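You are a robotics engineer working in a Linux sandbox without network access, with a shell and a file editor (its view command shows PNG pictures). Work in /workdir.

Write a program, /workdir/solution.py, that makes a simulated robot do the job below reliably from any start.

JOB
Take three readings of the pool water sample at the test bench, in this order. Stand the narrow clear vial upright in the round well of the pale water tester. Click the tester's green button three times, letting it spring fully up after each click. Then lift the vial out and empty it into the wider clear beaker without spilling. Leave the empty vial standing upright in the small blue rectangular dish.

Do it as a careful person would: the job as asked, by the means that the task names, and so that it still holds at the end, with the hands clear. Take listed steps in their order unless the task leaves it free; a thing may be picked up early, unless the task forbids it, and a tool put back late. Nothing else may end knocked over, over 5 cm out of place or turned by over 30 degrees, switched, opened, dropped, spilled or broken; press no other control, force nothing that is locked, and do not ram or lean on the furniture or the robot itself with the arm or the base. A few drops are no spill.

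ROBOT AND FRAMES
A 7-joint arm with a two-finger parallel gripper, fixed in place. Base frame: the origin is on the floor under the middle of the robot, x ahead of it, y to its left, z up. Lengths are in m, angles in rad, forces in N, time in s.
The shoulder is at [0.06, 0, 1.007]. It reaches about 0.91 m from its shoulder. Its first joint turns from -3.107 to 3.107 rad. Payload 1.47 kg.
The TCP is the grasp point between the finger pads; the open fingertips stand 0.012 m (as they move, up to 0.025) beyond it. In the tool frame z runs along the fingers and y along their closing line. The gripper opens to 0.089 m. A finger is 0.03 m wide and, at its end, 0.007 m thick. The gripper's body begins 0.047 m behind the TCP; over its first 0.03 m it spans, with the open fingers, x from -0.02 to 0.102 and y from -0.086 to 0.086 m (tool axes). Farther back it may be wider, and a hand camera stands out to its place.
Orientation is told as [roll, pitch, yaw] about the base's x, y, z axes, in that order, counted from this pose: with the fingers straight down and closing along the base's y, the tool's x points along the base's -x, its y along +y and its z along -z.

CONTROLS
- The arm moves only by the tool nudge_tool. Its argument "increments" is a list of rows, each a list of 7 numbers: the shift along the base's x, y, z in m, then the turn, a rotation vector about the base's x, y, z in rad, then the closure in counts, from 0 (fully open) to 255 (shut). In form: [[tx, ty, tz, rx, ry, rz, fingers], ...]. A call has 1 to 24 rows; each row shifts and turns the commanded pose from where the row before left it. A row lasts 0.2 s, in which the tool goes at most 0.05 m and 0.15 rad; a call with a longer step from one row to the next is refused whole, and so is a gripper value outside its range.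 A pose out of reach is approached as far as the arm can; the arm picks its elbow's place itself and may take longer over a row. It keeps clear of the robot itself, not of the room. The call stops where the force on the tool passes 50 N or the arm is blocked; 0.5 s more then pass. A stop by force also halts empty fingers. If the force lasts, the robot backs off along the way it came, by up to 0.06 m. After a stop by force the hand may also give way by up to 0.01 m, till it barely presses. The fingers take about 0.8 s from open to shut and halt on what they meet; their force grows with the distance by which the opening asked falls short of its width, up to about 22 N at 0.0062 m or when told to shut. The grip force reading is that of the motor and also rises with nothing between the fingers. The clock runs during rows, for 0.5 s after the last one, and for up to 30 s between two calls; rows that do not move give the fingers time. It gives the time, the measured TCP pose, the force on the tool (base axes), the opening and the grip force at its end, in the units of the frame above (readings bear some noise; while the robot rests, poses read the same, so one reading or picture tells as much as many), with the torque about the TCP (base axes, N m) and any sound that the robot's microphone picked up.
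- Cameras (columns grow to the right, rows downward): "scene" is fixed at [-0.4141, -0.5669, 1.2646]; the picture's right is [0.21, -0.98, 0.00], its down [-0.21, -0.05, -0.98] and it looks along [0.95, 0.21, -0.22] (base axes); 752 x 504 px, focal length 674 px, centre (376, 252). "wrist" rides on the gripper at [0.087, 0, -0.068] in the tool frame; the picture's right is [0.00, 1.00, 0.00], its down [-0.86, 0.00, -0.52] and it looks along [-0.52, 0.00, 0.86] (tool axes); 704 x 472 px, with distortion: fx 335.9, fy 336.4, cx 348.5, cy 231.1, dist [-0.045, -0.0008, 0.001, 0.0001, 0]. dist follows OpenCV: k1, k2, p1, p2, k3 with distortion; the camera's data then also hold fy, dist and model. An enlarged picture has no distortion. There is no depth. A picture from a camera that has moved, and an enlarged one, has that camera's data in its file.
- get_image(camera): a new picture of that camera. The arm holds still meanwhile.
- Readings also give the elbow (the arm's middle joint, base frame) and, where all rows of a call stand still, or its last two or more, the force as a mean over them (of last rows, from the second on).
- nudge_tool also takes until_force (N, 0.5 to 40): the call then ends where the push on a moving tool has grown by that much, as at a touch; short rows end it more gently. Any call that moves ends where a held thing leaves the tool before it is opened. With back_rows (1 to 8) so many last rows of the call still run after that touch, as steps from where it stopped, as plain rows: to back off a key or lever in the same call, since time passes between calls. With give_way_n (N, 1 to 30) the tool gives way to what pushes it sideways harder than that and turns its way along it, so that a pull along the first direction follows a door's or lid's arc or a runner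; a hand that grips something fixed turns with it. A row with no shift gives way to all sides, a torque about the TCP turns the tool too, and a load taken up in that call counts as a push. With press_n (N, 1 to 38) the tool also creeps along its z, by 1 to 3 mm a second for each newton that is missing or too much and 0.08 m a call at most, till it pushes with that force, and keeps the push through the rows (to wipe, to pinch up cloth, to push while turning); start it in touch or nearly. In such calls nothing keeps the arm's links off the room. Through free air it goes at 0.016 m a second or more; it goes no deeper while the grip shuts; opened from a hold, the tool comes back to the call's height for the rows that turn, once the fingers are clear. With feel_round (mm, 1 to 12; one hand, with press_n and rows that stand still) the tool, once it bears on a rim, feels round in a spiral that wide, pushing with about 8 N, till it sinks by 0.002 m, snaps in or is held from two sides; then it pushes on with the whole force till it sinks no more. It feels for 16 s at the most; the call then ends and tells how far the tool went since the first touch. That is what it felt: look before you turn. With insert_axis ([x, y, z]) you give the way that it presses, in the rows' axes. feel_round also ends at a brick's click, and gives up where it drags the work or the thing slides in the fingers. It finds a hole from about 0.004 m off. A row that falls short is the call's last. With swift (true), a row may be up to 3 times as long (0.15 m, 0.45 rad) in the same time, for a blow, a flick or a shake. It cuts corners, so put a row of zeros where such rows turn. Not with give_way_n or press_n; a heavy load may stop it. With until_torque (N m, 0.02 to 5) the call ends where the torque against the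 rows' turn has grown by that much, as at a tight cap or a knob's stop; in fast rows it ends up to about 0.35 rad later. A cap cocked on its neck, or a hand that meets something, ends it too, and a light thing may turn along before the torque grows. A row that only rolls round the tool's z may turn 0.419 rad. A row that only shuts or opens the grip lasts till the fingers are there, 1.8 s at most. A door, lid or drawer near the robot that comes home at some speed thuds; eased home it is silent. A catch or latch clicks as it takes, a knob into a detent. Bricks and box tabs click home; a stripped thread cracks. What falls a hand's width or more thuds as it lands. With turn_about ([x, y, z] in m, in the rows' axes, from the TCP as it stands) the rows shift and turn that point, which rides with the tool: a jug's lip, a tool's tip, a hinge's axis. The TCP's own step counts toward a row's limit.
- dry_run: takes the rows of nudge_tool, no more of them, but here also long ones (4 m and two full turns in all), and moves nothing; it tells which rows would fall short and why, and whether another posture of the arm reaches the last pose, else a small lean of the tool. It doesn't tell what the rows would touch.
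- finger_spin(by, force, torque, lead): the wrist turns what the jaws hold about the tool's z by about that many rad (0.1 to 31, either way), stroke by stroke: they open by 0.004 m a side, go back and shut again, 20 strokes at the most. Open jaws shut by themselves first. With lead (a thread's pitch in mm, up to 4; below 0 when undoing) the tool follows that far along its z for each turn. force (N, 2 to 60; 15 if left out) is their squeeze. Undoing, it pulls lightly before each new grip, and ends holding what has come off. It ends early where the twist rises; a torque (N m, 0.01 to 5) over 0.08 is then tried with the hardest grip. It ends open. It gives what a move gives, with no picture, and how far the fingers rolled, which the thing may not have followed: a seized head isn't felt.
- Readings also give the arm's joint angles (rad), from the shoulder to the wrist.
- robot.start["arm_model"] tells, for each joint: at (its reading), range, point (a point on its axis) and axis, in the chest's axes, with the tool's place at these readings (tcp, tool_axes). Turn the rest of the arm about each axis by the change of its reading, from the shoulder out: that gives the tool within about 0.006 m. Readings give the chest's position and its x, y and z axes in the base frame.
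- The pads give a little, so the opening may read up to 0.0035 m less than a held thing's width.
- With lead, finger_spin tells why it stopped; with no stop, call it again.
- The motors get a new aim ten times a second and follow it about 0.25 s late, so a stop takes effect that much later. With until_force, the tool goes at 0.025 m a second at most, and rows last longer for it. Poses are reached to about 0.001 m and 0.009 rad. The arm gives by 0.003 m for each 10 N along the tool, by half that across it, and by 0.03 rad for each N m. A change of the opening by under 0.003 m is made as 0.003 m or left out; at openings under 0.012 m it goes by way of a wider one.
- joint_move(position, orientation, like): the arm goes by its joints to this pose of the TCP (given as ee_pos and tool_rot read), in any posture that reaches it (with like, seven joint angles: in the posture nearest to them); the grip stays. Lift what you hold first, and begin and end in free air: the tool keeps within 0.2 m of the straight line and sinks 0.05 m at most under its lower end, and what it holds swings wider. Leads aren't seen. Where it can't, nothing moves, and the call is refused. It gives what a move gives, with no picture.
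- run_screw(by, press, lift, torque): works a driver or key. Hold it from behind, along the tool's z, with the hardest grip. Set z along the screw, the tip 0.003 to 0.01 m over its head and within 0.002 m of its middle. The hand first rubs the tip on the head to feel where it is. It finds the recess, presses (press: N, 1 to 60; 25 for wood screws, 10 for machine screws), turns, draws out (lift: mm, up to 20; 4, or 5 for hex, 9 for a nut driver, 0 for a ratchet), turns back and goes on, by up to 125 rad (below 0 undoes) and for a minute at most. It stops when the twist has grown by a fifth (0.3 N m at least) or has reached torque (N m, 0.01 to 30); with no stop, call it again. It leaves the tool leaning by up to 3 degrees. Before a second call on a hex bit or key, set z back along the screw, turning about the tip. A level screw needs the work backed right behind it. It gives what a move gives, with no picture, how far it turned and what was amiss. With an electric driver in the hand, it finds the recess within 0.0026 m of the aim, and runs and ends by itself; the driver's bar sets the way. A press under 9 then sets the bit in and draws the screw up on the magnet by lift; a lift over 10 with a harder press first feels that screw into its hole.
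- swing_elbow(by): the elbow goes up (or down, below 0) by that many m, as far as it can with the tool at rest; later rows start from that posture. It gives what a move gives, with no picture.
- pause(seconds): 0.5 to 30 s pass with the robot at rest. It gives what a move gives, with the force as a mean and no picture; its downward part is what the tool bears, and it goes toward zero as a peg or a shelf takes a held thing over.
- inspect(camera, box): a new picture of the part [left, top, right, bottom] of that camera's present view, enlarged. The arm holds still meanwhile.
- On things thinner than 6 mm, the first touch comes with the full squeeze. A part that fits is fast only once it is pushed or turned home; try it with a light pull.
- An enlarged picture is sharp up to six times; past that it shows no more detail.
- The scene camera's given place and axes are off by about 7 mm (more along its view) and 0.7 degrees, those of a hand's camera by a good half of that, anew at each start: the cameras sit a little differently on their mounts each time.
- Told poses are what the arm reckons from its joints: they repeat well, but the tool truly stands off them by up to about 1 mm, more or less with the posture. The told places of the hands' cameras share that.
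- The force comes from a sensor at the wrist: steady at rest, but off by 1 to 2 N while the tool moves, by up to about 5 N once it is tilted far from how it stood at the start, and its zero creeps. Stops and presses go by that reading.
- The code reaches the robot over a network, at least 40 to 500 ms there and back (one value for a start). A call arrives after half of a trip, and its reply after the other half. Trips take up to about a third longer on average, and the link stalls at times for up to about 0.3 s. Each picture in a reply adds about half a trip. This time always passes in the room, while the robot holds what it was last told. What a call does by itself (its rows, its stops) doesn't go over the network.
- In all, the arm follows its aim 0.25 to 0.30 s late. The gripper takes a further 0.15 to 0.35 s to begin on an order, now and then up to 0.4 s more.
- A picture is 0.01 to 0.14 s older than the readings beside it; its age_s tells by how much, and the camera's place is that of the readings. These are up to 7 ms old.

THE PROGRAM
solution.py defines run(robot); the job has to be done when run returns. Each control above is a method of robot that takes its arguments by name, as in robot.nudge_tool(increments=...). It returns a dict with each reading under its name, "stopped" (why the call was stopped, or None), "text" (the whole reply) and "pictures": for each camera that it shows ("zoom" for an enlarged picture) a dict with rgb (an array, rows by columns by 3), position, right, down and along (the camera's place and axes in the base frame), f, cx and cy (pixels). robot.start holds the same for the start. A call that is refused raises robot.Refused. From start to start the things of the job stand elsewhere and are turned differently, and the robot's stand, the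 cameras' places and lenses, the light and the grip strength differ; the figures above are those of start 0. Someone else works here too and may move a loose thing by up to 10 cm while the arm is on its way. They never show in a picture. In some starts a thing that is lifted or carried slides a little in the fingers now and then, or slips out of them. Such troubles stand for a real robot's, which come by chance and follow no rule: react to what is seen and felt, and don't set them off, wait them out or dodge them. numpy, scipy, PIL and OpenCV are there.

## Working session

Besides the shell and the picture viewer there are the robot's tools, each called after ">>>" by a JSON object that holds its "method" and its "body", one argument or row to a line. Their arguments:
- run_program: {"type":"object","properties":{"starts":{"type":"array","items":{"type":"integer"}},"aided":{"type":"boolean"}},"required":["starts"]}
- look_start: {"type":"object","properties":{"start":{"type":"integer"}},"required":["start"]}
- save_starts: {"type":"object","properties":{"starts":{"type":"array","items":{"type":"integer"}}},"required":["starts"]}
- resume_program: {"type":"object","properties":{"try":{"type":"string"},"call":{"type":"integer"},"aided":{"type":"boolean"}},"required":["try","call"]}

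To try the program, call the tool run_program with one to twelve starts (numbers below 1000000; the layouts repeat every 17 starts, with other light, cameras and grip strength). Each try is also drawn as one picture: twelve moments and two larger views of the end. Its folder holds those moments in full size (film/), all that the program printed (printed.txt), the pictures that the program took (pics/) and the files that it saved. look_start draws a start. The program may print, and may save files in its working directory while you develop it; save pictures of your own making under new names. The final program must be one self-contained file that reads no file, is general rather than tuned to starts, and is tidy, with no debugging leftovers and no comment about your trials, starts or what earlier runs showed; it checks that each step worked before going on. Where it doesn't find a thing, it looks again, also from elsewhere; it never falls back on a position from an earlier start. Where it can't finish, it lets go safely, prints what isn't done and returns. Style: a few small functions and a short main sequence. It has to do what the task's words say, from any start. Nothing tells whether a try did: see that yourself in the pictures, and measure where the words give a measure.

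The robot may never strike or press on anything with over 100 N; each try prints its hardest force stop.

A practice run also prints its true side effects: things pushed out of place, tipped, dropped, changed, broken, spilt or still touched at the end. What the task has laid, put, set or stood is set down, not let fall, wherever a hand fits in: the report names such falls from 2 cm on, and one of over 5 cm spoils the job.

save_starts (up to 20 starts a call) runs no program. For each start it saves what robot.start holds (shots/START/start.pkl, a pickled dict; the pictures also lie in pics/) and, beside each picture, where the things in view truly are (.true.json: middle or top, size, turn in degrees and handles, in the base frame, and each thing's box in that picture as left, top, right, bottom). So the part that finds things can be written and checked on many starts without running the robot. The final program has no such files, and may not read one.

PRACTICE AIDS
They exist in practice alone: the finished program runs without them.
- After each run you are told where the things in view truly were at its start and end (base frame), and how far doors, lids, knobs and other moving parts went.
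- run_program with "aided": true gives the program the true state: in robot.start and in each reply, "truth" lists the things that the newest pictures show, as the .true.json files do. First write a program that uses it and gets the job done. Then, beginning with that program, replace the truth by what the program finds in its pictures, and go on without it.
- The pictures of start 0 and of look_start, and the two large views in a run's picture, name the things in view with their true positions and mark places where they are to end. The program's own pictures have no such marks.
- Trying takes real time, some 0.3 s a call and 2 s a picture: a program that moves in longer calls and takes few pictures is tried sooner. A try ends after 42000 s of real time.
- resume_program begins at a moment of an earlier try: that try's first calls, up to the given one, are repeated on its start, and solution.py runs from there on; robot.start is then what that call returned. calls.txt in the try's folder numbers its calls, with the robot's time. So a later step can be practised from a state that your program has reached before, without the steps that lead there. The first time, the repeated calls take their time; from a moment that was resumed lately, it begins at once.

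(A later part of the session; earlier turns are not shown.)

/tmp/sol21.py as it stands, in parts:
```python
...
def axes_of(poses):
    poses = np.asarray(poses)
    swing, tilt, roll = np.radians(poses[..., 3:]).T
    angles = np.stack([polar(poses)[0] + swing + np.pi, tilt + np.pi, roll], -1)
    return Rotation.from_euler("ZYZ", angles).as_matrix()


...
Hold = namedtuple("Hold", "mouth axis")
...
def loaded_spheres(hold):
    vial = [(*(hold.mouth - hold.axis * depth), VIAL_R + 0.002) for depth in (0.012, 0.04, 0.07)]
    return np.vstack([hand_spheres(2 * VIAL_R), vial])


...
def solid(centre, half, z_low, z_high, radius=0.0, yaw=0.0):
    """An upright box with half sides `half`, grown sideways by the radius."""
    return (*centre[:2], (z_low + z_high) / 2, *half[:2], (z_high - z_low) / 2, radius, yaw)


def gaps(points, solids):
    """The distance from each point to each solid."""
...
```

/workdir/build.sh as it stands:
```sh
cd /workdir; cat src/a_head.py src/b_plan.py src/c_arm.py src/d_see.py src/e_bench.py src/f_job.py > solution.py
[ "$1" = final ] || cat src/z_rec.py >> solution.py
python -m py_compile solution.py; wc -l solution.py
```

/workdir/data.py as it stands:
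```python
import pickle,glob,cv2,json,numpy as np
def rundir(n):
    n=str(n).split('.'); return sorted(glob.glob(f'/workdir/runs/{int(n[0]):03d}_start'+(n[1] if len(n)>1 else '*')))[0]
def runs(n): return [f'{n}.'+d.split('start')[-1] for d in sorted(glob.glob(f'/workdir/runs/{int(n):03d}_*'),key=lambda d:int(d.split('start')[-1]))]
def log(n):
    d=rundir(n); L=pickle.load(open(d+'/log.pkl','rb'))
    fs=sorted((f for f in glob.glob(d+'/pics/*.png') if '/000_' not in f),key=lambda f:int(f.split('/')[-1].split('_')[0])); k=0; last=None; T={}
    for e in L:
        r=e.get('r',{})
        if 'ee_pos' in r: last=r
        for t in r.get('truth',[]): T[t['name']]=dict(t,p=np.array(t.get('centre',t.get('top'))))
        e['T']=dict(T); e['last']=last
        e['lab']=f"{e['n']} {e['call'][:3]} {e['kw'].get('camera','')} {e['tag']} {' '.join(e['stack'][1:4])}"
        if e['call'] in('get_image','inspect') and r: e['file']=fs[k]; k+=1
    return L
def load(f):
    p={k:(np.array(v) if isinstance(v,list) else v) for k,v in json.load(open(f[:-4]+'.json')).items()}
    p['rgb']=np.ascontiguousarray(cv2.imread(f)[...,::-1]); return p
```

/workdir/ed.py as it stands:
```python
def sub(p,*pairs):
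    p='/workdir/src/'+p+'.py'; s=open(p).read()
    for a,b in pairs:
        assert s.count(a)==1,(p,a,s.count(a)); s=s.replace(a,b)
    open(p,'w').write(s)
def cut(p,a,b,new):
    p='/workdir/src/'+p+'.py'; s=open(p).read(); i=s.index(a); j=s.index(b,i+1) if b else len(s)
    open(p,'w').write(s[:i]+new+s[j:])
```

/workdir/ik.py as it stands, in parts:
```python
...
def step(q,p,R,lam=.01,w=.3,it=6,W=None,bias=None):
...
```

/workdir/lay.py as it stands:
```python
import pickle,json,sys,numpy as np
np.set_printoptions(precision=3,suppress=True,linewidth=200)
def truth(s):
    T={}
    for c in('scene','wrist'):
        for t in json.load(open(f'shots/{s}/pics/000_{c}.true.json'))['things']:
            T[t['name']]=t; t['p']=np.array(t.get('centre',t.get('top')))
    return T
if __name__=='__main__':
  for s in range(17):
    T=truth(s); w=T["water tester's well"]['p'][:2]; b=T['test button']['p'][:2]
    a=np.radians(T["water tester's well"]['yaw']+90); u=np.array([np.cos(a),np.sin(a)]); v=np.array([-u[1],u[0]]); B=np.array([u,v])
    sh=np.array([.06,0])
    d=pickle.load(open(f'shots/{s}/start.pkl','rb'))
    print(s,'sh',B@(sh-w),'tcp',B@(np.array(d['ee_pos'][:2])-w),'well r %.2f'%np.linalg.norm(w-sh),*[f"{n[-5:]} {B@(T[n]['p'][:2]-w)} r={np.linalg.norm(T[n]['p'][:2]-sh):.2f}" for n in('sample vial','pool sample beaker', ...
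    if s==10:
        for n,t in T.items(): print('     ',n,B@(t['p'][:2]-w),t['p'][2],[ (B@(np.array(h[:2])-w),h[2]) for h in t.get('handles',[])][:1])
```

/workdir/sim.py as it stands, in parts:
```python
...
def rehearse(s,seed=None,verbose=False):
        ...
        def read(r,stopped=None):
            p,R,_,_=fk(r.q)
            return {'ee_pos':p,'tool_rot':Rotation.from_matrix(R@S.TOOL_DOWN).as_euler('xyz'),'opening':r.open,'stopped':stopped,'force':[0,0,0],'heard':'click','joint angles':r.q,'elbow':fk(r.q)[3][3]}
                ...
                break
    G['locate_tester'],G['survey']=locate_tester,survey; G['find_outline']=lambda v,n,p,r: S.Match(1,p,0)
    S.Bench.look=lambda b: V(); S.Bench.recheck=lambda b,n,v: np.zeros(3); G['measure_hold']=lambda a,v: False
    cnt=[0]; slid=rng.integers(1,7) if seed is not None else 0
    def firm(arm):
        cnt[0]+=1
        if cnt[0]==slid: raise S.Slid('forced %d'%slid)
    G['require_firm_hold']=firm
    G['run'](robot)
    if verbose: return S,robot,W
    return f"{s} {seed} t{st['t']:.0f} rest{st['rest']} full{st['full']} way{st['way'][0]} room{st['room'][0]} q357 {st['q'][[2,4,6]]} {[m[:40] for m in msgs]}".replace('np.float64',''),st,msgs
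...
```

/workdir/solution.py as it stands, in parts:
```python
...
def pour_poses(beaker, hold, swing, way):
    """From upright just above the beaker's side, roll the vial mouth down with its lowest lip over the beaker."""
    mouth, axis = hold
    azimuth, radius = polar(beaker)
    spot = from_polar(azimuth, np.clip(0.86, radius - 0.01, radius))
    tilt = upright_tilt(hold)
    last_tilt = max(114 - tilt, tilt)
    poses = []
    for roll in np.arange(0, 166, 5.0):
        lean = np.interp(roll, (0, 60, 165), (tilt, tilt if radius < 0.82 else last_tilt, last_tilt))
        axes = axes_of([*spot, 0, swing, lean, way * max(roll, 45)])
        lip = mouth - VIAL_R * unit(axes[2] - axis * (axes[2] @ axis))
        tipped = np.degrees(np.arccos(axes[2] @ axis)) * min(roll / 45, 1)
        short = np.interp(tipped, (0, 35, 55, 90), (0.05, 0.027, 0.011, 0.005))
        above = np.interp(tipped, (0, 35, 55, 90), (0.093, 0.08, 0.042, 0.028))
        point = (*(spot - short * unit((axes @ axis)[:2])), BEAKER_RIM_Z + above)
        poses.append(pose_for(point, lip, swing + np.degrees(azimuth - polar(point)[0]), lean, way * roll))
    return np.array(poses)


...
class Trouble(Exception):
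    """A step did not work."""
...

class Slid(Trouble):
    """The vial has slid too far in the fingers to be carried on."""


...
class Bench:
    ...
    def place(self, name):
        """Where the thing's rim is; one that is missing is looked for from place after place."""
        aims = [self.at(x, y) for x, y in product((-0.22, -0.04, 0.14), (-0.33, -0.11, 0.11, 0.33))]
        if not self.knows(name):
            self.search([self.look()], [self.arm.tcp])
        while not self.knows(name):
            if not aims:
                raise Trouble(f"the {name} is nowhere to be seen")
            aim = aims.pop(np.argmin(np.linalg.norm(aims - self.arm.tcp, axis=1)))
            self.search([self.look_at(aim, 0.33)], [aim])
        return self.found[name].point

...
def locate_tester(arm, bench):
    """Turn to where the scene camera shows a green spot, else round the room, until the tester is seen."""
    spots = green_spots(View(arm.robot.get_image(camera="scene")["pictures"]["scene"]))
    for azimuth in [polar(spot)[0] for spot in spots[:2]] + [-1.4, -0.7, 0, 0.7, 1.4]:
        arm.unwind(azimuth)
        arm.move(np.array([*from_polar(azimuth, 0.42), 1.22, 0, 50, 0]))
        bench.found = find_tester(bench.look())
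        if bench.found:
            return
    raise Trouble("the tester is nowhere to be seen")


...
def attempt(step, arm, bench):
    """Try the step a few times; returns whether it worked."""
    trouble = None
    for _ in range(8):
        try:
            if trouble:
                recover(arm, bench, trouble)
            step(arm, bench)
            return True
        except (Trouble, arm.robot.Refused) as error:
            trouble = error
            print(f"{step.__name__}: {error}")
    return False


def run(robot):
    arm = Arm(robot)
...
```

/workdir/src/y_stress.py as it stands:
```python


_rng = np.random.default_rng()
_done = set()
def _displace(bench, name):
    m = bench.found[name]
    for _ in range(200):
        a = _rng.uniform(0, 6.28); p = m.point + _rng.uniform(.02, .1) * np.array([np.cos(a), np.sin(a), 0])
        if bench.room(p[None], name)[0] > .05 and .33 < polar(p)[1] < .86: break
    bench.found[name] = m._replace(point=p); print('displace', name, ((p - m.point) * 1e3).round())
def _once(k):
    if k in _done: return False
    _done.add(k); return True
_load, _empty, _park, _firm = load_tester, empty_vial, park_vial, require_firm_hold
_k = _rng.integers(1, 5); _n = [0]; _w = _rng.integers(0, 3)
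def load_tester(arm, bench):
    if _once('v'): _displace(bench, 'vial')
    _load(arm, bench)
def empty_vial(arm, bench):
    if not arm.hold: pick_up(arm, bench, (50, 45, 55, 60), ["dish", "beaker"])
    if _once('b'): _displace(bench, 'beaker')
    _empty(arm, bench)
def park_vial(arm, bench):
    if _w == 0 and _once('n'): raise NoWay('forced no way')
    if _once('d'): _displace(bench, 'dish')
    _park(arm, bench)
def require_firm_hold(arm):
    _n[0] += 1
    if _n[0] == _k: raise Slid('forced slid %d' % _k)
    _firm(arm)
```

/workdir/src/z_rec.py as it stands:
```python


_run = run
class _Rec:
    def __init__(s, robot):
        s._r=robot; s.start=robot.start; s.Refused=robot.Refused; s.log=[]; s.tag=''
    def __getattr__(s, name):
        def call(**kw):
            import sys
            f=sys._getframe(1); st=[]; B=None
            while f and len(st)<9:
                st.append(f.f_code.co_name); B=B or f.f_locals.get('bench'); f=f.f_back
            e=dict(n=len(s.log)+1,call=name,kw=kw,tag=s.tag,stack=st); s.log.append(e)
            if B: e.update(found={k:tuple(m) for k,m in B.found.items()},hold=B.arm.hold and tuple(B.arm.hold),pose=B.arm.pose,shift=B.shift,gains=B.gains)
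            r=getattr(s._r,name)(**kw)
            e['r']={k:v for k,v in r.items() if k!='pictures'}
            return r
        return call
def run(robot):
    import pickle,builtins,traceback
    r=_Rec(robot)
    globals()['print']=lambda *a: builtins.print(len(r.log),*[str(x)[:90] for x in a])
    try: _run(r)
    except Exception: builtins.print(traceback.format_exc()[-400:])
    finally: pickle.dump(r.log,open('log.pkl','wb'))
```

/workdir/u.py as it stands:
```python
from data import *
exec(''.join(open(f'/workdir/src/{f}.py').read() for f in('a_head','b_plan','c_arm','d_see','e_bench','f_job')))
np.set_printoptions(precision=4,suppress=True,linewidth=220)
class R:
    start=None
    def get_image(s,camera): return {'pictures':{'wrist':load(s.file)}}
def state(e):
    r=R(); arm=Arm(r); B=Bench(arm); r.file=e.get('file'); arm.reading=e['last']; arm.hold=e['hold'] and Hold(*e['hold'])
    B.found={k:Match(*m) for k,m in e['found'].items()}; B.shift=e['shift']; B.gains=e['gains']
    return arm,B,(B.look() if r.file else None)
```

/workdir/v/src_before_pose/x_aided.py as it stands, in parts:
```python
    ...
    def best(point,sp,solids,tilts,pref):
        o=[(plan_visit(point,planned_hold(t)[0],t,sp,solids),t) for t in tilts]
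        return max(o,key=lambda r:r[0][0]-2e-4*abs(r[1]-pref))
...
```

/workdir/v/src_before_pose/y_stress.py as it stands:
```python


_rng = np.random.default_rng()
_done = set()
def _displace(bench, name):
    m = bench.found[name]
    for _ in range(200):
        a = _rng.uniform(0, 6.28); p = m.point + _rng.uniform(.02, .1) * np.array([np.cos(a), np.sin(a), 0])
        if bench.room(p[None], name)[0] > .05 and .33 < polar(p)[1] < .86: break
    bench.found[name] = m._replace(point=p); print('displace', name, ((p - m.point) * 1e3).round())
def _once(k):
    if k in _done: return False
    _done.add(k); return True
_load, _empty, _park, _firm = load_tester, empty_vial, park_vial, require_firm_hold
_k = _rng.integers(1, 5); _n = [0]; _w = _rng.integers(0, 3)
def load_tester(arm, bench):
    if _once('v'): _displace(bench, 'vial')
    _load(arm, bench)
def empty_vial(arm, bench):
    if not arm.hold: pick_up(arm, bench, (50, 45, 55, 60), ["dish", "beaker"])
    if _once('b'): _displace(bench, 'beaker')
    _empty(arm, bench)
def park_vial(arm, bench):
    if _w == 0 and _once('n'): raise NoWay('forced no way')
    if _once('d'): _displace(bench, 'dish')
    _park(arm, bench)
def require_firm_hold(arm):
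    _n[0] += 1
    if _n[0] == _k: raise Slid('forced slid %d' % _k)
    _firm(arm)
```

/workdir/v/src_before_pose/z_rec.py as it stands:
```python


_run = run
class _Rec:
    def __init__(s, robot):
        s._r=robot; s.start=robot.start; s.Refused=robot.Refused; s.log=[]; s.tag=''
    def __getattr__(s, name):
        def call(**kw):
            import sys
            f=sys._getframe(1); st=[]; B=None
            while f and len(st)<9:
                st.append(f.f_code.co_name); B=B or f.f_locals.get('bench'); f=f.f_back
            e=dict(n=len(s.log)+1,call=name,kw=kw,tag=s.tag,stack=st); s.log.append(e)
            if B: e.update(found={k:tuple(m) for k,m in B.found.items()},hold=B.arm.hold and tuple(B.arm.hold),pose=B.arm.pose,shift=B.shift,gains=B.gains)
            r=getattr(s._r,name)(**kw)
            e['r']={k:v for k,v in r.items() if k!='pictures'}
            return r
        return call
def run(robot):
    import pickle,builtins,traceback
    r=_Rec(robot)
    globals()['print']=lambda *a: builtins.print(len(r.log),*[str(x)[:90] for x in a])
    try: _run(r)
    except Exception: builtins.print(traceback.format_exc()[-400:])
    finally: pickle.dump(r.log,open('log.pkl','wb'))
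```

```bash
cd /workdir && export OMP_NUM_THREADS=1 && sed -i "s/    G\['run'\](robot)/    G['shows_dish']=lambda *a:True\n    G['run'](robot)/" sim.py && python sim.py | cut -c1-150 | tail -23; python sim.py 136 | cut -c1-220 | tail -14
```

```text
0 None t103 rest((0.05), 'empty_vial<one') full((0.05), 'empty_vial') way0.05 room0.096 q357 [1.07 1.3  2.09] ['Done.']
1 None t103 rest((0.048), 'start_plan<look_at') full((0.061), 'lower<set_down') way0.048 room0.12 q357 [0.23 1.48 1.68] ['Done.']
2 None t109 rest((0.045), 'start_plan<empty_vial') full((0.044), 'start_plan<empty_vial') way0.061 room0.157 q357 [1.98 1.26 1.88] ['Done.']
3 None t104 rest((0.065), 'lower<set_down') full((0.065), 'lower<set_down') way0.026 room0.098 q357 [2.65 1.5  1.98] ['Done.']
4 None t106 rest((0.064), 'grip<set_down') full((0.056), 'start_plan<carry_to') way0.064 room0.099 q357 [0.83 1.2  2.16] ['Done.']
5 None t103 rest((0.064), 'start_plan<look_at') full((0.052), 'start_plan<empty_vial') way0.064 room0.109 q357 [0.49 1.34 1.48] ['Done.']
6 None t105 rest((0.061), 'start_plan<look_at') full((0.059), 'start_plan<carry_to') way0.057 room0.131 q357 [0.64 1.17 1.7 ] ['Done.']
7 None t106 rest((0.059), 'start_plan<empty_vial') full((0.058), 'start_plan<empty_vial') way0.066 room0.091 q357 [1.   1.64 1.44] ['Done.']
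8 None t105 rest((0.067), 'lower<set_down') full((0.036), 'start_plan<empty_vial') way0.068 room0.09 q357 [2.7  1.35 1.93] ['Done.']
9 None t105 rest((0.048), 'start_plan<look_at') full((0.077), 'pick_up<empty_vial') way0.048 room0.087 q357 [0.4  1.49 1.87] ['Done.']
10 None t104 rest((0.064), 'start_plan<look_at') full((0.066), 'grip<set_down') way0.044 room0.092 q357 [0.83 1.31 1.61] ['Done.']
11 None t109 rest((0.061), 'grip<set_down') full((0.033), 'start_plan<empty_vial') way0.062 room0.118 q357 [1.36 1.59 1.86] ['Done.']
12 None t104 rest((0.049), 'empty_vial<one') full((0.049), 'empty_vial') way0.038 room0.109 q357 [1.05 0.81 2.03] ['Done.']
13 None t108 rest((0.066), 'grip<set_down') full((0.018), 'start_plan<empty_vial') way0.024 room0.082 q357 [1.38 1.65 2.1 ] ['Done.']
14 None t107 rest((0.065), 'grip<set_down') full((0.057), 'start_plan<carry_to') way0.05 room0.103 q357 [1.23 1.29 1.63] ['Done.']
15 None t105 rest((0.05), 'start_plan<empty_vial') full((0.042), 'start_plan<empty_vial') way0.07 room0.16 q357 [0.71 1.44 2.12] ['Done.']
16 None t104 rest((0.068), 'start_plan<look_at') full((0.071), 'start_plan<empty_vial') way0.063 room0.131 q357 [0.61 1.24 1.77] ['Done.']
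rest [45.  47.4 50.  61. ]
full [18. 30. 44. 56.]
way [24.  25.6 48.  57. ]
room [ 82.  86.  92. 103.]
q [[1.57 0.92 1.   2.61 1.34 1.26 1.87]
 [3.05 1.33 2.66 2.74 1.64 1.44 2.13]] done 17 17
59 59 t123 rest((0.067), 'lower<set_down') full((0.036), 'start_plan<empty_vial') way0.068 room0.09 q357 [2.52 1.34 1.81] ['park_vial: the arm stopped: fell short', 'park_vial: forced 5', 'Done.']
95 95 t201 rest((0.066), 'grip<set_down') full((0.066), 'grip<set_down') way0.066 room0.096 q357 [0.52 1.12 1.59] ['empty_vial: there is no clear way for th', 'empty_vial: forced 3', 'empty_vial: there is no clear way fo
rest [34. 45. 50. 61.]
full [13.   19.   42.75 56.  ]
way [24. 25. 48. 57.]
room [ 61.   70.5  91.  102. ]
q [[1.66 0.92 0.99 2.62 1.34 1.25 1.81]
 [2.7  1.33 2.7  2.77 1.64 1.47 2.15]] done 135 136
```

```bash
cd /workdir && python - <<'E'
from ed import *
sub('c_arm',('''class Slid(Trouble):''','''class Missing(Trouble):
    """A thing was looked for everywhere in vain."""


class Slid(Trouble):'''))
sub('e_bench',('raise Trouble(f"the {name} is nowhere','raise Missing(f"the {name} is nowhere'))
sub('f_job',('raise Trouble("the tester is nowhere','raise Missing("the tester is nowhere'),
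('''            trouble = error
            print(f"{step.__name__}: {error}")
''','''            print(f"{step.__name__}: {error}")
            if isinstance(error, Missing) and isinstance(trouble, Missing):
                break
            trouble = error
'''))
E
sed -i 's/_k = _rng.integers(1, 5)/_k = _rng.integers(1, 5)/' src/y_stress.py; sh build.sh final; cat src/y_stress.py src/z_rec.py >> solution.py
```

```text
1004 solution.py
```

>>> {"method": "run_program", "body": {
  "starts": [3,8,11,13,15],
  "aided": true
}}

```text
start 3: the program ran to its end; ended at 325 s after 186 calls; force stops 0; side effects: none; picture: runs/029_start3/film.png
truly, at the start (base frame, m): sample vial middle [0.287, 0.585, 0.923], turned -7.0 degrees; water tester's well top [0.477, 0.435, 0.895], turned -45.0 degrees; test button middle [0.4, 0.357, 0.925], slid to -0.0 (shut 0.0, open 0.004); pool sample beaker middle [0.26, 0.752, 0.925], turned -108.0 degrees; reagent dish middle [0.75, 0.415, 0.885], turned 165.0 degrees
truly, at the end (base frame, m): sample vial middle [0.748, 0.414, 0.927], turned -56.0 degrees; water tester's well top [0.477, 0.435, 0.895], turned -45.0 degrees; test button middle [0.4, 0.357, 0.925], slid to -0.0 (shut 0.0, open 0.004); pool sample beaker middle [0.26, 0.752, 0.925], turned -108.0 degrees; reagent dish middle [0.75, 0.415, 0.885], turned 165.0 degrees; pH reducer bottle middle [0.706, 0.484, 1.47], turned -45.0 degrees
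truly, parts that move: test button slides from 0 (shut) to 4 (open) mm: -0 at the start, -0 to 4 on the way, -0 at the end; unions drawer slides from 0 (shut) to 121 (open) mm: 0 at the start, 0 to 0 on the way, 0 at the end; caps drawer slides from 0 (shut) to 121 (open) mm: 0 at the start, 0 to 0 on the way, 0 at the end; corks drawer slides from 0 (shut) to 121 (open) mm: 0 at the start, 0 to 0 on the way, 0 at the end; keys drawer slides from 0 (shut) to 121 (open) mm: 0 at the start, 0 to 0 on the way, 0 at the end; pins drawer slides from 0 (shut) to 121 (open) mm: 0 at the start, 0 to 0 on the way, 0 at the end; can press lever turns from 0 (shut) to 80 (open) degrees: -0 at the start, -0 to -0 on the way, -0 at the end; bulbs drawer slides from 0 (shut) to 121 (open) mm: 0 at the start, 0 to 0 on the way, 0 at the end
29 displace vial [ 42. -35.   0.]
34 load_tester: the vial has been moved
48 load_tester: forced slid 1
112 displace beaker [-51. -39.   0.]
118 empty_vial: the beaker has been moved
132 park_vial: forced no way
148 displace dish [-29. -35.   0.]
165 park_vial: the dish has been moved
186 Done.

start 8: the program ran to its end; ended at 308 s after 164 calls; force stops 0; side effects: none; picture: runs/029_start8/film.png
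truly, at the start (base frame, m): sample vial middle [-0.009, 0.546, 0.923], turned -45.0 degrees; water tester's well top [0.18, 0.595, 0.895], turned 0.0 degrees; test button middle [0.18, 0.485, 0.925], slid to -0.0 (shut 0.0, open 0.004); pool sample beaker middle [0.07, 0.772, 0.925], turned -161.0 degrees; reagent dish middle [0.46, 0.388, 0.885], turned 73.0 degrees; unions drawer middle [0.02, 0.797, 1.264], slid to 0.0 (shut 0.0, open 0.121); caps drawer middle [0.02, 0.797, 1.364], slid to 0.0 (shut 0.0, open 0.121)
truly, at the end (base frame, m): sample vial middle [0.46, 0.388, 0.927], turned -97.0 degrees; water tester's well top [0.18, 0.595, 0.895], turned 0.0 degrees; test button middle [0.18, 0.485, 0.925], slid to -0.0 (shut 0.0, open 0.004); pool sample beaker middle [0.07, 0.772, 0.925], turned -161.0 degrees; reagent dish middle [0.46, 0.388, 0.885], turned 73.0 degrees; golf trolley battery middle [0.54, 0.575, 0.945], turned 0.0 degrees
truly, parts that move: test button slides from 0 (shut) to 4 (open) mm: -0 at the start, -0 to 4 on the way, -0 at the end; unions drawer slides from 0 (shut) to 121 (open) mm: 0 at the start, 0 to 0 on the way, 0 at the end; caps drawer slides from 0 (shut) to 121 (open) mm: 0 at the start, 0 to 0 on the way, 0 at the end; corks drawer slides from 0 (shut) to 121 (open) mm: 0 at the start, 0 to 0 on the way, 0 at the end; can press lever turns from 0 (shut) to 80 (open) degrees: -0 at the start, -0 to -0 on the way, -0 at the end; reagent drawer slides from 0 (shut) to 361 (open) mm: 0 at the start, 0 to 0 on the way, 0 at the end; washer drawer slides from 0 (shut) to 361 (open) mm: 0 at the start, 0 to 0 on the way, 0 at the end
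29 displace vial [-76. -49.   0.]
34 load_tester: the vial is not where it should be
54 load_tester: forced slid 1
119 displace beaker [-52.  -1.   0.]
125 empty_vial: the beaker has been moved
139 displace dish [-64.  31.   0.]
143 park_vial: the dish has been moved
164 Done.

start 11: the program ran to its end; ended at 272 s after 170 calls; force stops 0; side effects: none; picture: runs/029_start11/film.png
truly, at the start (base frame, m): sample vial middle [0.56, 0.347, 0.923], turned 110.0 degrees; water tester's well top [0.595, 0.12, 0.895], turned -90.0 degrees; test button middle [0.485, 0.12, 0.925], slid to -0.0 (shut 0.0, open 0.004); pool sample beaker middle [0.718, 0.225, 0.925], turned 1.0 degrees; reagent dish middle [0.411, 0.125, 0.885], turned -130.0 degrees
truly, at the end (base frame, m): sample vial middle [0.411, 0.121, 0.927], turned -9.0 degrees; water tester's well top [0.595, 0.12, 0.895], turned -90.0 degrees; test button middle [0.485, 0.12, 0.925], slid to -0.0 (shut 0.0, open 0.004); pool sample beaker middle [0.739, 0.244, 0.925], turned 16.0 degrees; reagent dish middle [0.411, 0.125, 0.885], turned -130.0 degrees; unions drawer middle [0.797, 0.28, 1.264], slid to 0.0 (shut 0.0, open 0.121); caps drawer middle [0.797, 0.28, 1.364], slid to 0.0 (shut 0.0, open 0.121); corks drawer middle [0.797, 0.44, 1.264], slid to 0.0 (shut 0.0, open 0.121); pH reducer bottle middle [0.791, -0.007, 1.47], turned -90.0 degrees
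truly, parts that move: test button slides from 0 (shut) to 4 (open) mm: -0 at the start, -0 to 4 on the way, -0 at the end; unions drawer slides from 0 (shut) to 121 (open) mm: 0 at the start, 0 to 0 on the way, 0 at the end; caps drawer slides from 0 (shut) to 121 (open) mm: 0 at the start, 0 to 0 on the way, 0 at the end; corks drawer slides from 0 (shut) to 121 (open) mm: 0 at the start, 0 to 0 on the way, 0 at the end; keys drawer slides from 0 (shut) to 121 (open) mm: 0 at the start, 0 to 0 on the way, 0 at the end; can press lever turns from 0 (shut) to 80 (open) degrees: -0 at the start, -0 to -0 on the way, -0 at the end
29 displace vial [-82. -20.   0.]
34 load_tester: the vial has been moved
90 empty_vial: forced slid 2
112 displace beaker [59. 61.  0.]
118 empty_vial: the beaker is not where it should be
138 displace dish [ -6. -23.   0.]
142 park_vial: the dish has been moved
170 Done.

start 13: the program ran to its end; ended at 321 s after 196 calls; force stops 0; side effects: none; picture: runs/029_start13/film.png
truly, at the start (base frame, m): sample vial middle [0.667, -0.354, 0.923], turned -135.0 degrees; water tester's well top [0.364, -0.548, 0.895], turned -135.0 degrees; test button middle [0.287, -0.47, 0.925], slid to -0.0 (shut 0.0, open 0.004); pool sample beaker middle [0.579, -0.629, 0.925], turned 98.0 degrees; reagent dish middle [0.085, -0.816, 0.885], turned -124.0 degrees
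truly, at the end (base frame, m): sample vial middle [0.087, -0.815, 0.927], turned 142.0 degrees; water tester's well top [0.364, -0.548, 0.895], turned -135.0 degrees; test button middle [0.287, -0.47, 0.925], slid to -0.0 (shut 0.0, open 0.004); pool sample beaker middle [0.579, -0.629, 0.925], turned 98.0 degrees; reagent dish middle [0.085, -0.816, 0.885], turned -124.0 degrees
truly, parts that move: test button slides from 0 (shut) to 4 (open) mm: -0 at the start, -0 to 4 on the way, -0 at the end; unions drawer slides from 0 (shut) to 121 (open) mm: 0 at the start, 0 to 0 on the way, 0 at the end; caps drawer slides from 0 (shut) to 121 (open) mm: 0 at the start, 0 to 0 on the way, 0 at the end; reagent drawer slides from 0 (shut) to 361 (open) mm: 0 at the start, 0 to 0 on the way, 0 at the end; corks drawer slides from 0 (shut) to 121 (open) mm: 0 at the start, 0 to 0 on the way, 0 at the end; keys drawer slides from 0 (shut) to 121 (open) mm: 0 at the start, 0 to 0 on the way, 0 at the end; can press lever turns from 0 (shut) to 80 (open) degrees: -0 at the start, -0 to -0 on the way, -0 at the end; washer drawer slides from 0 (shut) to 361 (open) mm: 0 at the start, 0 to 0 on the way, 0 at the end
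29 displace vial [ 92. -12.   0.]
34 load_tester: the vial is not where it should be
97 displace beaker [-69. -29.   0.]
103 empty_vial: forced slid 3
115 empty_vial: the beaker has been moved
142 park_vial: forced no way
158 displace dish [46. 32.  0.]
175 park_vial: the dish has been moved
196 Done.

start 15: the program ran to its end; ended at 318 s after 173 calls; force stops 0; side effects: none; picture: runs/029_start15/film.png
truly, at the start (base frame, m): sample vial middle [0.426, 0.256, 0.923], turned 36.0 degrees; water tester's well top [0.595, 0.32, 0.895], turned -90.0 degrees; test button middle [0.485, 0.32, 0.925], slid to -0.0 (shut 0.0, open 0.004); pool sample beaker middle [0.357, 0.53, 0.925], turned 148.0 degrees; reagent dish middle [0.316, 0.182, 0.885], turned -116.0 degrees
truly, at the end (base frame, m): sample vial middle [0.317, 0.181, 0.927], turned 146.0 degrees; water tester's well top [0.595, 0.32, 0.895], turned -90.0 degrees; test button middle [0.485, 0.32, 0.925], slid to -0.0 (shut 0.0, open 0.004); pool sample beaker middle [0.357, 0.53, 0.925], turned 148.0 degrees; reagent dish middle [0.316, 0.182, 0.885], turned -116.0 degrees; golf trolley battery middle [0.519, -0.04, 0.945], turned -90.0 degrees
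truly, parts that move: test button slides from 0 (shut) to 4 (open) mm: -0 at the start, -0 to 4 on the way, -0 at the end; can press lever turns from 0 (shut) to 80 (open) degrees: -0 at the start, -0 to -0 on the way, -0 at the end
29 displace vial [-65.  54.   0.]
34 load_tester: the vial is not where it should be
102 displace beaker [-47.  45.   0.]
109 empty_vial: forced slid 3
121 empty_vial: the beaker has been moved
148 displace dish [-17.  82.   0.]
152 park_vial: the dish has been moved
173 Done.
```

```bash
cd /workdir && export OMP_NUM_THREADS=1 && python - <<'E'
from u import *
L=log('29.11'); b=np.array([.718,.225,.97]); S=[solid(b,(0,0),.88,.97,.039)]
for e in L[108:135]:
    if e['call']=='nudge_tool' and e.get('hold'):
        h=Hold(*e['hold']); p=e['pose'][:3].copy(); R=axes_of(e['pose']); best=(1,)
        for row in np.array(e['kw']['increments']):
            p+=row[:3]; R=Rotation.from_rotvec(row[3:6]).as_matrix()@R; sp=loaded_spheres(h); g=gaps(p+sp[:,:3]@R.T,S)[:,0]-sp[:,3]
            if g.min()<best[0]: best=(round(g.min(),3),int(g.argmin())-len(sp),p.round(3))
        print(e['n'],e['stack'][3:6],best,e['found']['beaker'][1])
E
```

```text
110 ['pick_up', 'empty_vial', 'attempt'] (np.float64(0.09), -19, array([0.585, 0.124, 0.975])) [0.718  0.2252 0.97  ]
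114 ['start_plan', 'empty_vial', 'empty_vial'] (np.float64(-0.004), -1, array([0.705, 0.196, 1.035])) [0.7772 0.2861 0.97  ]
115 ['empty_vial', 'empty_vial', 'attempt'] (np.float64(0.001), -1, array([0.746, 0.226, 1.04 ])) [0.7772 0.2861 0.97  ]
118 ['empty_vial', 'empty_vial', 'attempt'] (np.float64(0.001), -1, array([0.747, 0.226, 1.04 ])) [0.7772 0.2861 0.97  ]
119 ['attempt', 'run', 'run'] (np.float64(0.001), -1, array([0.746, 0.226, 1.039])) [0.7772 0.2861 0.97  ]
123 ['start_plan', 'look_at', 'place'] (np.float64(0.001), -1, array([0.744, 0.224, 1.04 ])) [0.7772 0.2861 0.97  ]
127 ['start_plan', 'empty_vial', 'empty_vial'] (np.float64(0.012), -1, array([0.675, 0.267, 1.04 ])) [0.7383 0.2422 0.97  ]
128 ['empty_vial', 'empty_vial', 'attempt'] (np.float64(0.012), -1, array([0.675, 0.267, 1.04 ])) [0.7383 0.2422 0.97  ]
131 ['empty_vial', 'empty_vial', 'attempt'] (np.float64(0.012), -34, array([0.703, 0.271, 1.019])) [0.7371 0.2436 0.97  ]
132 ['empty_vial', 'empty_vial', 'attempt'] (np.float64(0.013), -31, array([0.706, 0.272, 1.02 ])) [0.7371 0.2436 0.97  ]
133 ['empty_vial', 'empty_vial', 'attempt'] (np.float64(0.024), -31, array([0.728, 0.266, 1.029])) [0.7371 0.2436 0.97  ]
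135 ['empty_vial', 'empty_vial', 'attempt'] (np.float64(0.013), -31, array([0.706, 0.272, 1.02 ])) [0.7371 0.2436 0.97  ]
```

```bash
cd /workdir && export OMP_NUM_THREADS=1 && python - <<'E'
from ed import *
sub('b_plan',('for z in (1.02, 1.045, 1.07, 1.11):','for z in (1.03, heights[0], 1.08, 1.11):'),('+ 30 * abs(poses','+ 50 * abs(poses'),('(0.093, 0.08, 0.042, 0.028)','(0.097, 0.082, 0.042, 0.028)'))
sub('a_head',('''# Heights of the TCP on its way: an empty hand passes over everything, the vial is carried low.
FREE_HEIGHTS, LOADED_HEIGHTS = (1.07, 1.3), (1.02, 1.045)''','''# Heights of the TCP on its way: the vial is carried just high enough to pass over the beaker.
FREE_HEIGHTS, LOADED_HEIGHTS = (1.06, 1.3), (1.05, 1.06)'''))
E
python sim.py | cut -c1-150 | tail -6;  sh build.sh final; cat src/y_stress.py src/z_rec.py >> solution.py
```

```text
rest [40. 40. 49. 62.]
full [ 9.  29.8 45.  55. ]
way [32. 32. 48. 62.]
room [ 83.   83.8  89.  101. ]
q [[1.58 0.89 0.79 2.58 1.44 1.26 1.87]
 [2.31 1.23 2.76 2.74 1.68 1.51 2.18]] done 17 17
1004 solution.py
```

>>> {"method": "run_program", "body": {
  "starts": [0,2,11,12,16],
  "aided": true
}}

```text
start 0: the program ran to its end; ended at 307 s after 186 calls; force stops 0; side effects: none; picture: runs/030_start0/film.png
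truly, at the start (base frame, m): sample vial middle [0.451, -0.745, 0.923], turned 180.0 degrees; water tester's well top [0.42, -0.595, 0.895], turned 180.0 degrees; test button middle [0.42, -0.485, 0.925], slid to -0.0 (shut 0.0, open 0.004); pool sample beaker middle [0.564, -0.693, 0.925], turned 118.0 degrees; reagent dish middle [0.322, -0.331, 0.885], turned -69.0 degrees
truly, at the end (base frame, m): sample vial middle [0.319, -0.333, 0.927], turned -84.0 degrees; water tester's well top [0.42, -0.595, 0.895], turned 180.0 degrees; test button middle [0.42, -0.485, 0.925], slid to -0.0 (shut 0.0, open 0.004); pool sample beaker middle [0.564, -0.693, 0.925], turned 118.0 degrees; reagent dish middle [0.322, -0.331, 0.885], turned -69.0 degrees
truly, parts that move: test button slides from 0 (shut) to 4 (open) mm: -0 at the start, -0 to 4 on the way, -0 at the end; unions drawer slides from 0 (shut) to 121 (open) mm: 0 at the start, 0 to 0 on the way, 0 at the end; caps drawer slides from 0 (shut) to 121 (open) mm: 0 at the start, 0 to 0 on the way, 0 at the end; corks drawer slides from 0 (shut) to 121 (open) mm: 0 at the start, 0 to 0 on the way, 0 at the end; keys drawer slides from 0 (shut) to 121 (open) mm: 0 at the start, 0 to 0 on the way, 0 at the end; nuts drawer slides from 0 (shut) to 121 (open) mm: 0 at the start, 0 to 0 on the way, 0 at the end; can press lever turns from 0 (shut) to 80 (open) degrees: -0 at the start, -0 to -0 on the way, -0 at the end; pins drawer slides from 0 (shut) to 121 (open) mm: 0 at the start, 0 to 0 on the way, 0 at the end
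29 displace vial [15. 35.  0.]
34 load_tester: the vial has been moved
90 empty_vial: forced slid 2
112 displace beaker [-34.  -2.   0.]
118 empty_vial: the beaker has been moved
132 park_vial: forced no way
148 displace dish [-43. -20.   0.]
165 park_vial: the dish has been moved
186 Done.

start 2: the program ran to its end; ended at 396 s after 228 calls; force stops 0; side effects: none; picture: runs/030_start2/film.png
truly, at the start (base frame, m): sample vial middle [0.238, 0.278, 0.923], turned 152.0 degrees; water tester's well top [0.477, 0.435, 0.895], turned -45.0 degrees; test button middle [0.4, 0.357, 0.925], slid to -0.0 (shut 0.0, open 0.004); pool sample beaker middle [0.393, 0.561, 0.925], turned 151.0 degrees; reagent dish middle [0.407, 0.165, 0.885], turned 19.0 degrees
truly, at the end (base frame, m): sample vial middle [0.407, 0.161, 0.927], turned 123.0 degrees; water tester's well top [0.477, 0.435, 0.895], turned -45.0 degrees; test button middle [0.4, 0.357, 0.925], slid to -0.0 (shut 0.0, open 0.004); pool sample beaker middle [0.393, 0.561, 0.925], turned 151.0 degrees; reagent dish middle [0.407, 0.165, 0.885], turned 19.0 degrees; golf trolley battery middle [0.708, 0.156, 0.945], turned -45.0 degrees
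truly, parts that move: test button slides from 0 (shut) to 4 (open) mm: -0 at the start, -0 to 4 on the way, -0 at the end; unions drawer slides from 0 (shut) to 121 (open) mm: 0 at the start, 0 to 0 on the way, 0 at the end; caps drawer slides from 0 (shut) to 121 (open) mm: 0 at the start, 0 to 0 on the way, 0 at the end; corks drawer slides from 0 (shut) to 121 (open) mm: 0 at the start, 0 to 0 on the way, 0 at the end; keys drawer slides from 0 (shut) to 121 (open) mm: 0 at the start, 0 to 0 on the way, 0 at the end; pins drawer slides from 0 (shut) to 121 (open) mm: 0 at the start, 0 to 0 on the way, 0 at the end; can press lever turns from 0 (shut) to 80 (open) degrees: -0 at the start, -0 to -0 on the way, -0 at the end; bulbs drawer slides from 0 (shut) to 121 (open) mm: 0 at the start, 0 to 0 on the way, 0 at the end
29 displace vial [32. 72.  0.]
34 load_tester: the vial is not where it should be
97 displace beaker [-29.  39.   0.]
104 empty_vial: forced slid 3
136 empty_vial: the beaker has been moved
150 park_vial: forced no way
166 displace dish [ -1. -59.   0.]
179 park_vial: the vial has slid in the fingers
207 park_vial: the dish has been moved
228 Done.

start 11: the program ran to its end; ended at 270 s after 162 calls; force stops 0; side effects: none; picture: runs/030_start11/film.png
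truly, at the start (base frame, m): sample vial middle [0.56, 0.347, 0.923], turned 110.0 degrees; water tester's well top [0.595, 0.12, 0.895], turned -90.0 degrees; test button middle [0.485, 0.12, 0.925], slid to -0.0 (shut 0.0, open 0.004); pool sample beaker middle [0.718, 0.225, 0.925], turned 1.0 degrees; reagent dish middle [0.411, 0.125, 0.885], turned -130.0 degrees
truly, at the end (base frame, m): sample vial middle [0.409, 0.12, 0.927], turned 6.0 degrees; water tester's well top [0.595, 0.12, 0.895], turned -90.0 degrees; test button middle [0.485, 0.12, 0.925], slid to -0.0 (shut 0.0, open 0.004); pool sample beaker middle [0.718, 0.225, 0.925], turned 1.0 degrees; reagent dish middle [0.411, 0.125, 0.885], turned -130.0 degrees; unions drawer middle [0.797, 0.28, 1.264], slid to 0.0 (shut 0.0, open 0.121); caps drawer middle [0.797, 0.28, 1.364], slid to 0.0 (shut 0.0, open 0.121); corks drawer middle [0.797, 0.44, 1.264], slid to 0.0 (shut 0.0, open 0.121); pH reducer bottle middle [0.791, -0.007, 1.47], turned -90.0 degrees
truly, parts that move: test button slides from 0 (shut) to 4 (open) mm: -0 at the start, -0 to 4 on the way, -0 at the end; unions drawer slides from 0 (shut) to 121 (open) mm: 0 at the start, 0 to 0 on the way, 0 at the end; caps drawer slides from 0 (shut) to 121 (open) mm: 0 at the start, 0 to 0 on the way, 0 at the end; corks drawer slides from 0 (shut) to 121 (open) mm: 0 at the start, 0 to 0 on the way, 0 at the end; keys drawer slides from 0 (shut) to 121 (open) mm: 0 at the start, 0 to 0 on the way, 0 at the end; can press lever turns from 0 (shut) to 80 (open) degrees: -0 at the start, -0 to -0 on the way, -0 at the end
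29 displace vial [41. 15.  0.]
34 load_tester: the vial has been moved
90 empty_vial: forced slid 2
113 displace beaker [-82.  35.   0.]
120 empty_vial: the beaker is not where it should be
136 displace dish [-28.  25.   0.]
140 park_vial: the dish has been moved
162 Done.

start 12: the program ran to its end; ended at 304 s after 167 calls; force stops 0; side effects: none; picture: runs/030_start12/film.png
truly, at the start (base frame, m): sample vial middle [0.164, 0.747, 0.923], turned 8.0 degrees; water tester's well top [0.336, 0.647, 0.895], turned -45.0 degrees; test button middle [0.258, 0.569, 0.925], slid to -0.0 (shut 0.0, open 0.004); pool sample beaker middle [0.192, 0.865, 0.925], turned 8.0 degrees; reagent dish middle [0.404, 0.697, 0.885], turned 173.0 degrees
truly, at the end (base frame, m): sample vial middle [0.407, 0.697, 0.927], turned -11.0 degrees; water tester's well top [0.336, 0.647, 0.895], turned -45.0 degrees; test button middle [0.258, 0.569, 0.925], slid to -0.0 (shut 0.0, open 0.004); pool sample beaker middle [0.192, 0.865, 0.925], turned 8.0 degrees; reagent dish middle [0.404, 0.697, 0.885], turned 173.0 degrees
truly, parts that move: test button slides from 0 (shut) to 4 (open) mm: -0 at the start, -0 to 4 on the way, -0 at the end; unions drawer slides from 0 (shut) to 121 (open) mm: 0 at the start, 0 to 0 on the way, 0 at the end; caps drawer slides from 0 (shut) to 121 (open) mm: 0 at the start, 0 to 0 on the way, 0 at the end; corks drawer slides from 0 (shut) to 121 (open) mm: 0 at the start, 0 to 0 on the way, 0 at the end; keys drawer slides from 0 (shut) to 121 (open) mm: 0 at the start, 0 to 0 on the way, 0 at the end; hooks drawer slides from 0 (shut) to 121 (open) mm: 0 at the start, 0 to 0 on the way, 0 at the end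; can press lever turns from 0 (shut) to 80 (open) degrees: -0 at the start, -0 to -0 on the way, -0 at the end; nuts drawer slides from 0 (shut) to 121 (open) mm: 0 at the start, 0 to 0 on the way, 0 at the end
29 displace vial [ 21. -21.   0.]
34 load_tester: the vial has been moved
90 displace beaker [-38. -75.   0.]
96 empty_vial: the beaker has been moved
103 empty_vial: forced slid 4
142 displace dish [-15.  87.   0.]
146 park_vial: the dish has been moved
167 Done.

start 16: the program ran to its end; ended at 344 s after 174 calls; force stops 0; side effects: none; picture: runs/030_start16/film.png
truly, at the start (base frame, m): sample vial middle [0.143, 0.546, 0.923], turned 59.0 degrees; water tester's well top [0.336, 0.718, 0.895], turned -45.0 degrees; test button middle [0.258, 0.64, 0.925], slid to -0.0 (shut 0.0, open 0.004); pool sample beaker middle [0.089, 0.782, 0.925], turned 15.0 degrees; reagent dish middle [0.261, 0.484, 0.885], turned -123.0 degrees
truly, at the end (base frame, m): sample vial middle [0.261, 0.484, 0.927], turned -28.0 degrees; water tester's well top [0.336, 0.718, 0.895], turned -45.0 degrees; test button middle [0.258, 0.64, 0.925], slid to -0.0 (shut 0.0, open 0.004); pool sample beaker middle [0.089, 0.782, 0.925], turned 15.0 degrees; reagent dish middle [0.261, 0.484, 0.885], turned -123.0 degrees; golf trolley battery middle [0.558, 0.431, 0.945], turned -45.0 degrees
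truly, parts that move: test button slides from 0 (shut) to 4 (open) mm: -0 at the start, -0 to 4 on the way, -0 at the end; reagent drawer slides from 0 (shut) to 361 (open) mm: 0 at the start, 0 to 0 on the way, 0 at the end; unions drawer slides from 0 (shut) to 121 (open) mm: 0 at the start, 0 to 0 on the way, 0 at the end; caps drawer slides from 0 (shut) to 121 (open) mm: 0 at the start, 0 to 0 on the way, 0 at the end; corks drawer slides from 0 (shut) to 121 (open) mm: 0 at the start, 0 to 0 on the way, 0 at the end; keys drawer slides from 0 (shut) to 121 (open) mm: 0 at the start, 0 to 0 on the way, 0 at the end; can press lever turns from 0 (shut) to 80 (open) degrees: -0 at the start, -0 to -0 on the way, -0 at the end; pins drawer slides from 0 (shut) to 121 (open) mm: 0 at the start, 0 to 0 on the way, 0 at the end
29 displace vial [45. -9.  0.]
34 load_tester: the vial has been moved
91 displace beaker [-79.  27.   0.]
97 empty_vial: the beaker is not where it should be
110 empty_vial: forced slid 4
149 displace dish [-58. -45.   0.]
153 park_vial: the dish has been moved
174 Done.
```

```bash
cd /workdir && export OMP_NUM_THREADS=1 && sh build.sh final && awk 'length>118{print FILENAME": "FNR": "length}' solution.py; python - <<'E'
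import ast,re
s=open('solution.py').read(); t=ast.parse(s)
names=[]
for n in ast.walk(t):
    if isinstance(n,(ast.FunctionDef,ast.ClassDef)): names.append(n.name)
for n in t.body:
    if isinstance(n,ast.Assign): names+=[x.id for tg in n.targets for x in ast.walk(tg) if isinstance(x,ast.Name)]
    if isinstance(n,(ast.Import,ast.ImportFrom)): names+=[a.asname or a.name for a in n.names]
print('unused',[n for n in names if len(re.findall(r'\b'+n+r'\b',s))<2])
print('longest',sorted([(n.end_lineno-n.lineno+1,n.name) for n in ast.walk(t) if isinstance(n,ast.FunctionDef)])[-5:])
print(re.findall(r'.*(?:open\(|pickle|truth|sleep).*',s))
from data import *
for k in (27,28,30):
    print([(n.split('.')[1],[str(e['r'].get('heard'))[:12] for e in log(n) if 'click' in e['stack'] and e['call']=='nudge_tool' and e['r'].get('heard')].__len__(), round(max(e['r']['force'][2] for e in log(n) if 'force' in e.get('r',{})))) for n in runs(k)])
print([(e['n'],e['r'].get('heard'),e['r']['ee_pos'][2],e['r']['force'][2]) for e in log('28.200') if 'click' in e['stack'] and e['call']=='nudge_tool'])
print({str(e['r'].get('heard')) for k in (27,28,30) for n in runs(k) for e in log(n) if 'r' in e})
E
sed -n 1,40p solution.py
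```

```text
1004 solution.py
unused []
longest [(18, 'pour_poses'), (19, 'empty_vial'), (19, 'pick_up'), (19, 'plan_routes'), (25, 'find_outline')]
[]
[('170', 3, 8), ('171', 3, 10), ('172', 3, 9), ('173', 3, 10), ('174', 3, 10), ('175', 3, 8), ('176', 3, 6), ('177', 3, 7), ('183', 3, 10)]
[('178', 3, 10), ('179', 3, 7), ('180', 3, 8), ('181', 3, 13), ('182', 3, 7), ('184', 3, 8), ('185', 3, 8), ('186', 3, 6), ('200', 3, 10)]
[('0', 3, 8), ('2', 3, 10), ('11', 3, 11), ('12', 3, 9), ('16', 3, 7)]
[(57, None, 1.0168, -0.5), (59, None, 1.017, -0.2), (60, None, 0.9628, -0.2), (61, 'click', 0.952, 9.2), (62, None, 1.0109, -0.3), (64, None, 1.016, -0.2), (65, None, 0.9627, 0.1), (66, 'click', 0.9521, 9.8), (67, None, 1.0112, -0.3), (69, None, 1.0165, -0.3), (70, None, 0.9621, -0.2), (71, 'click', 0.9523, 8.4), (72, None, 1.0118, -0.3)]
{'None', 'click'}
"""Test a pool water sample: vial into the tester, three clicks, pour it back, vial into the dish."""
from collections import namedtuple
from contextlib import suppress
from copy import copy
from itertools import product

import cv2
import numpy as np
from scipy.spatial.transform import Rotation

UP = np.array([0.0, 0.0, 1.0])
SHOULDER = np.array([0.06, 0.0, 1.007])
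TOOL_DOWN = np.diag([-1.0, 1.0, -1.0])

# Heights and sizes of the things (m).
BENCH_Z = 0.88
WELL_FLOOR_Z, WELL_RIM_Z = 0.896, 0.928
BUTTON_Z, BUTTON_R, BUTTON_TRAVEL, BUTTON_TO_WELL = 0.929, 0.011, 0.004, 0.11
VIAL_H, VIAL_R, BORE_R = 0.085, 0.02, 0.0186
BEAKER_RIM_Z = 0.97
DISH_FLOOR_Z, DISH_RIM_Z = 0.884, 0.89
BATTERY_TOP_Z = 0.955

# Places and directions in the tool frame.
ACROSS = np.array([0.0, 1.0, 0.0])
GRIP_POINT = np.array([-0.014, 0.0, 0.0235])    # between the pads' lowest corners, on the vial's axis
PRESSING_EDGE = np.array([-0.013, 0.0, 0.025])  # of the shut fingertips
CAMERA, SIGHT = np.array([0.087, 0.0, -0.068]), np.array([-0.33, 0.0, 0.944])

GRIP_DEPTH = 0.049                       # of the grip point under the vial's rim: just clear of the well
HOVER = 0.06                             # height of the straight approach from above
OPEN, AJAR, TIGHT = 0.089, 0.068, 0.031  # gripper openings

# Heights of the TCP on its way: the vial is carried just high enough to pass over the beaker.
FREE_HEIGHTS, LOADED_HEIGHTS = (1.06, 1.3), (1.05, 1.06)

# The open fingertips: their distance, and the point between them in the hand camera's axes.
FINGERTIP_SPAN, FINGERTIP_MIDDLE = 0.097, np.array([0.0006, 0.0239, 0.1032])

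# The room's fittings and the bolted tester, as boxes (low corner, high corner) in the bench
```

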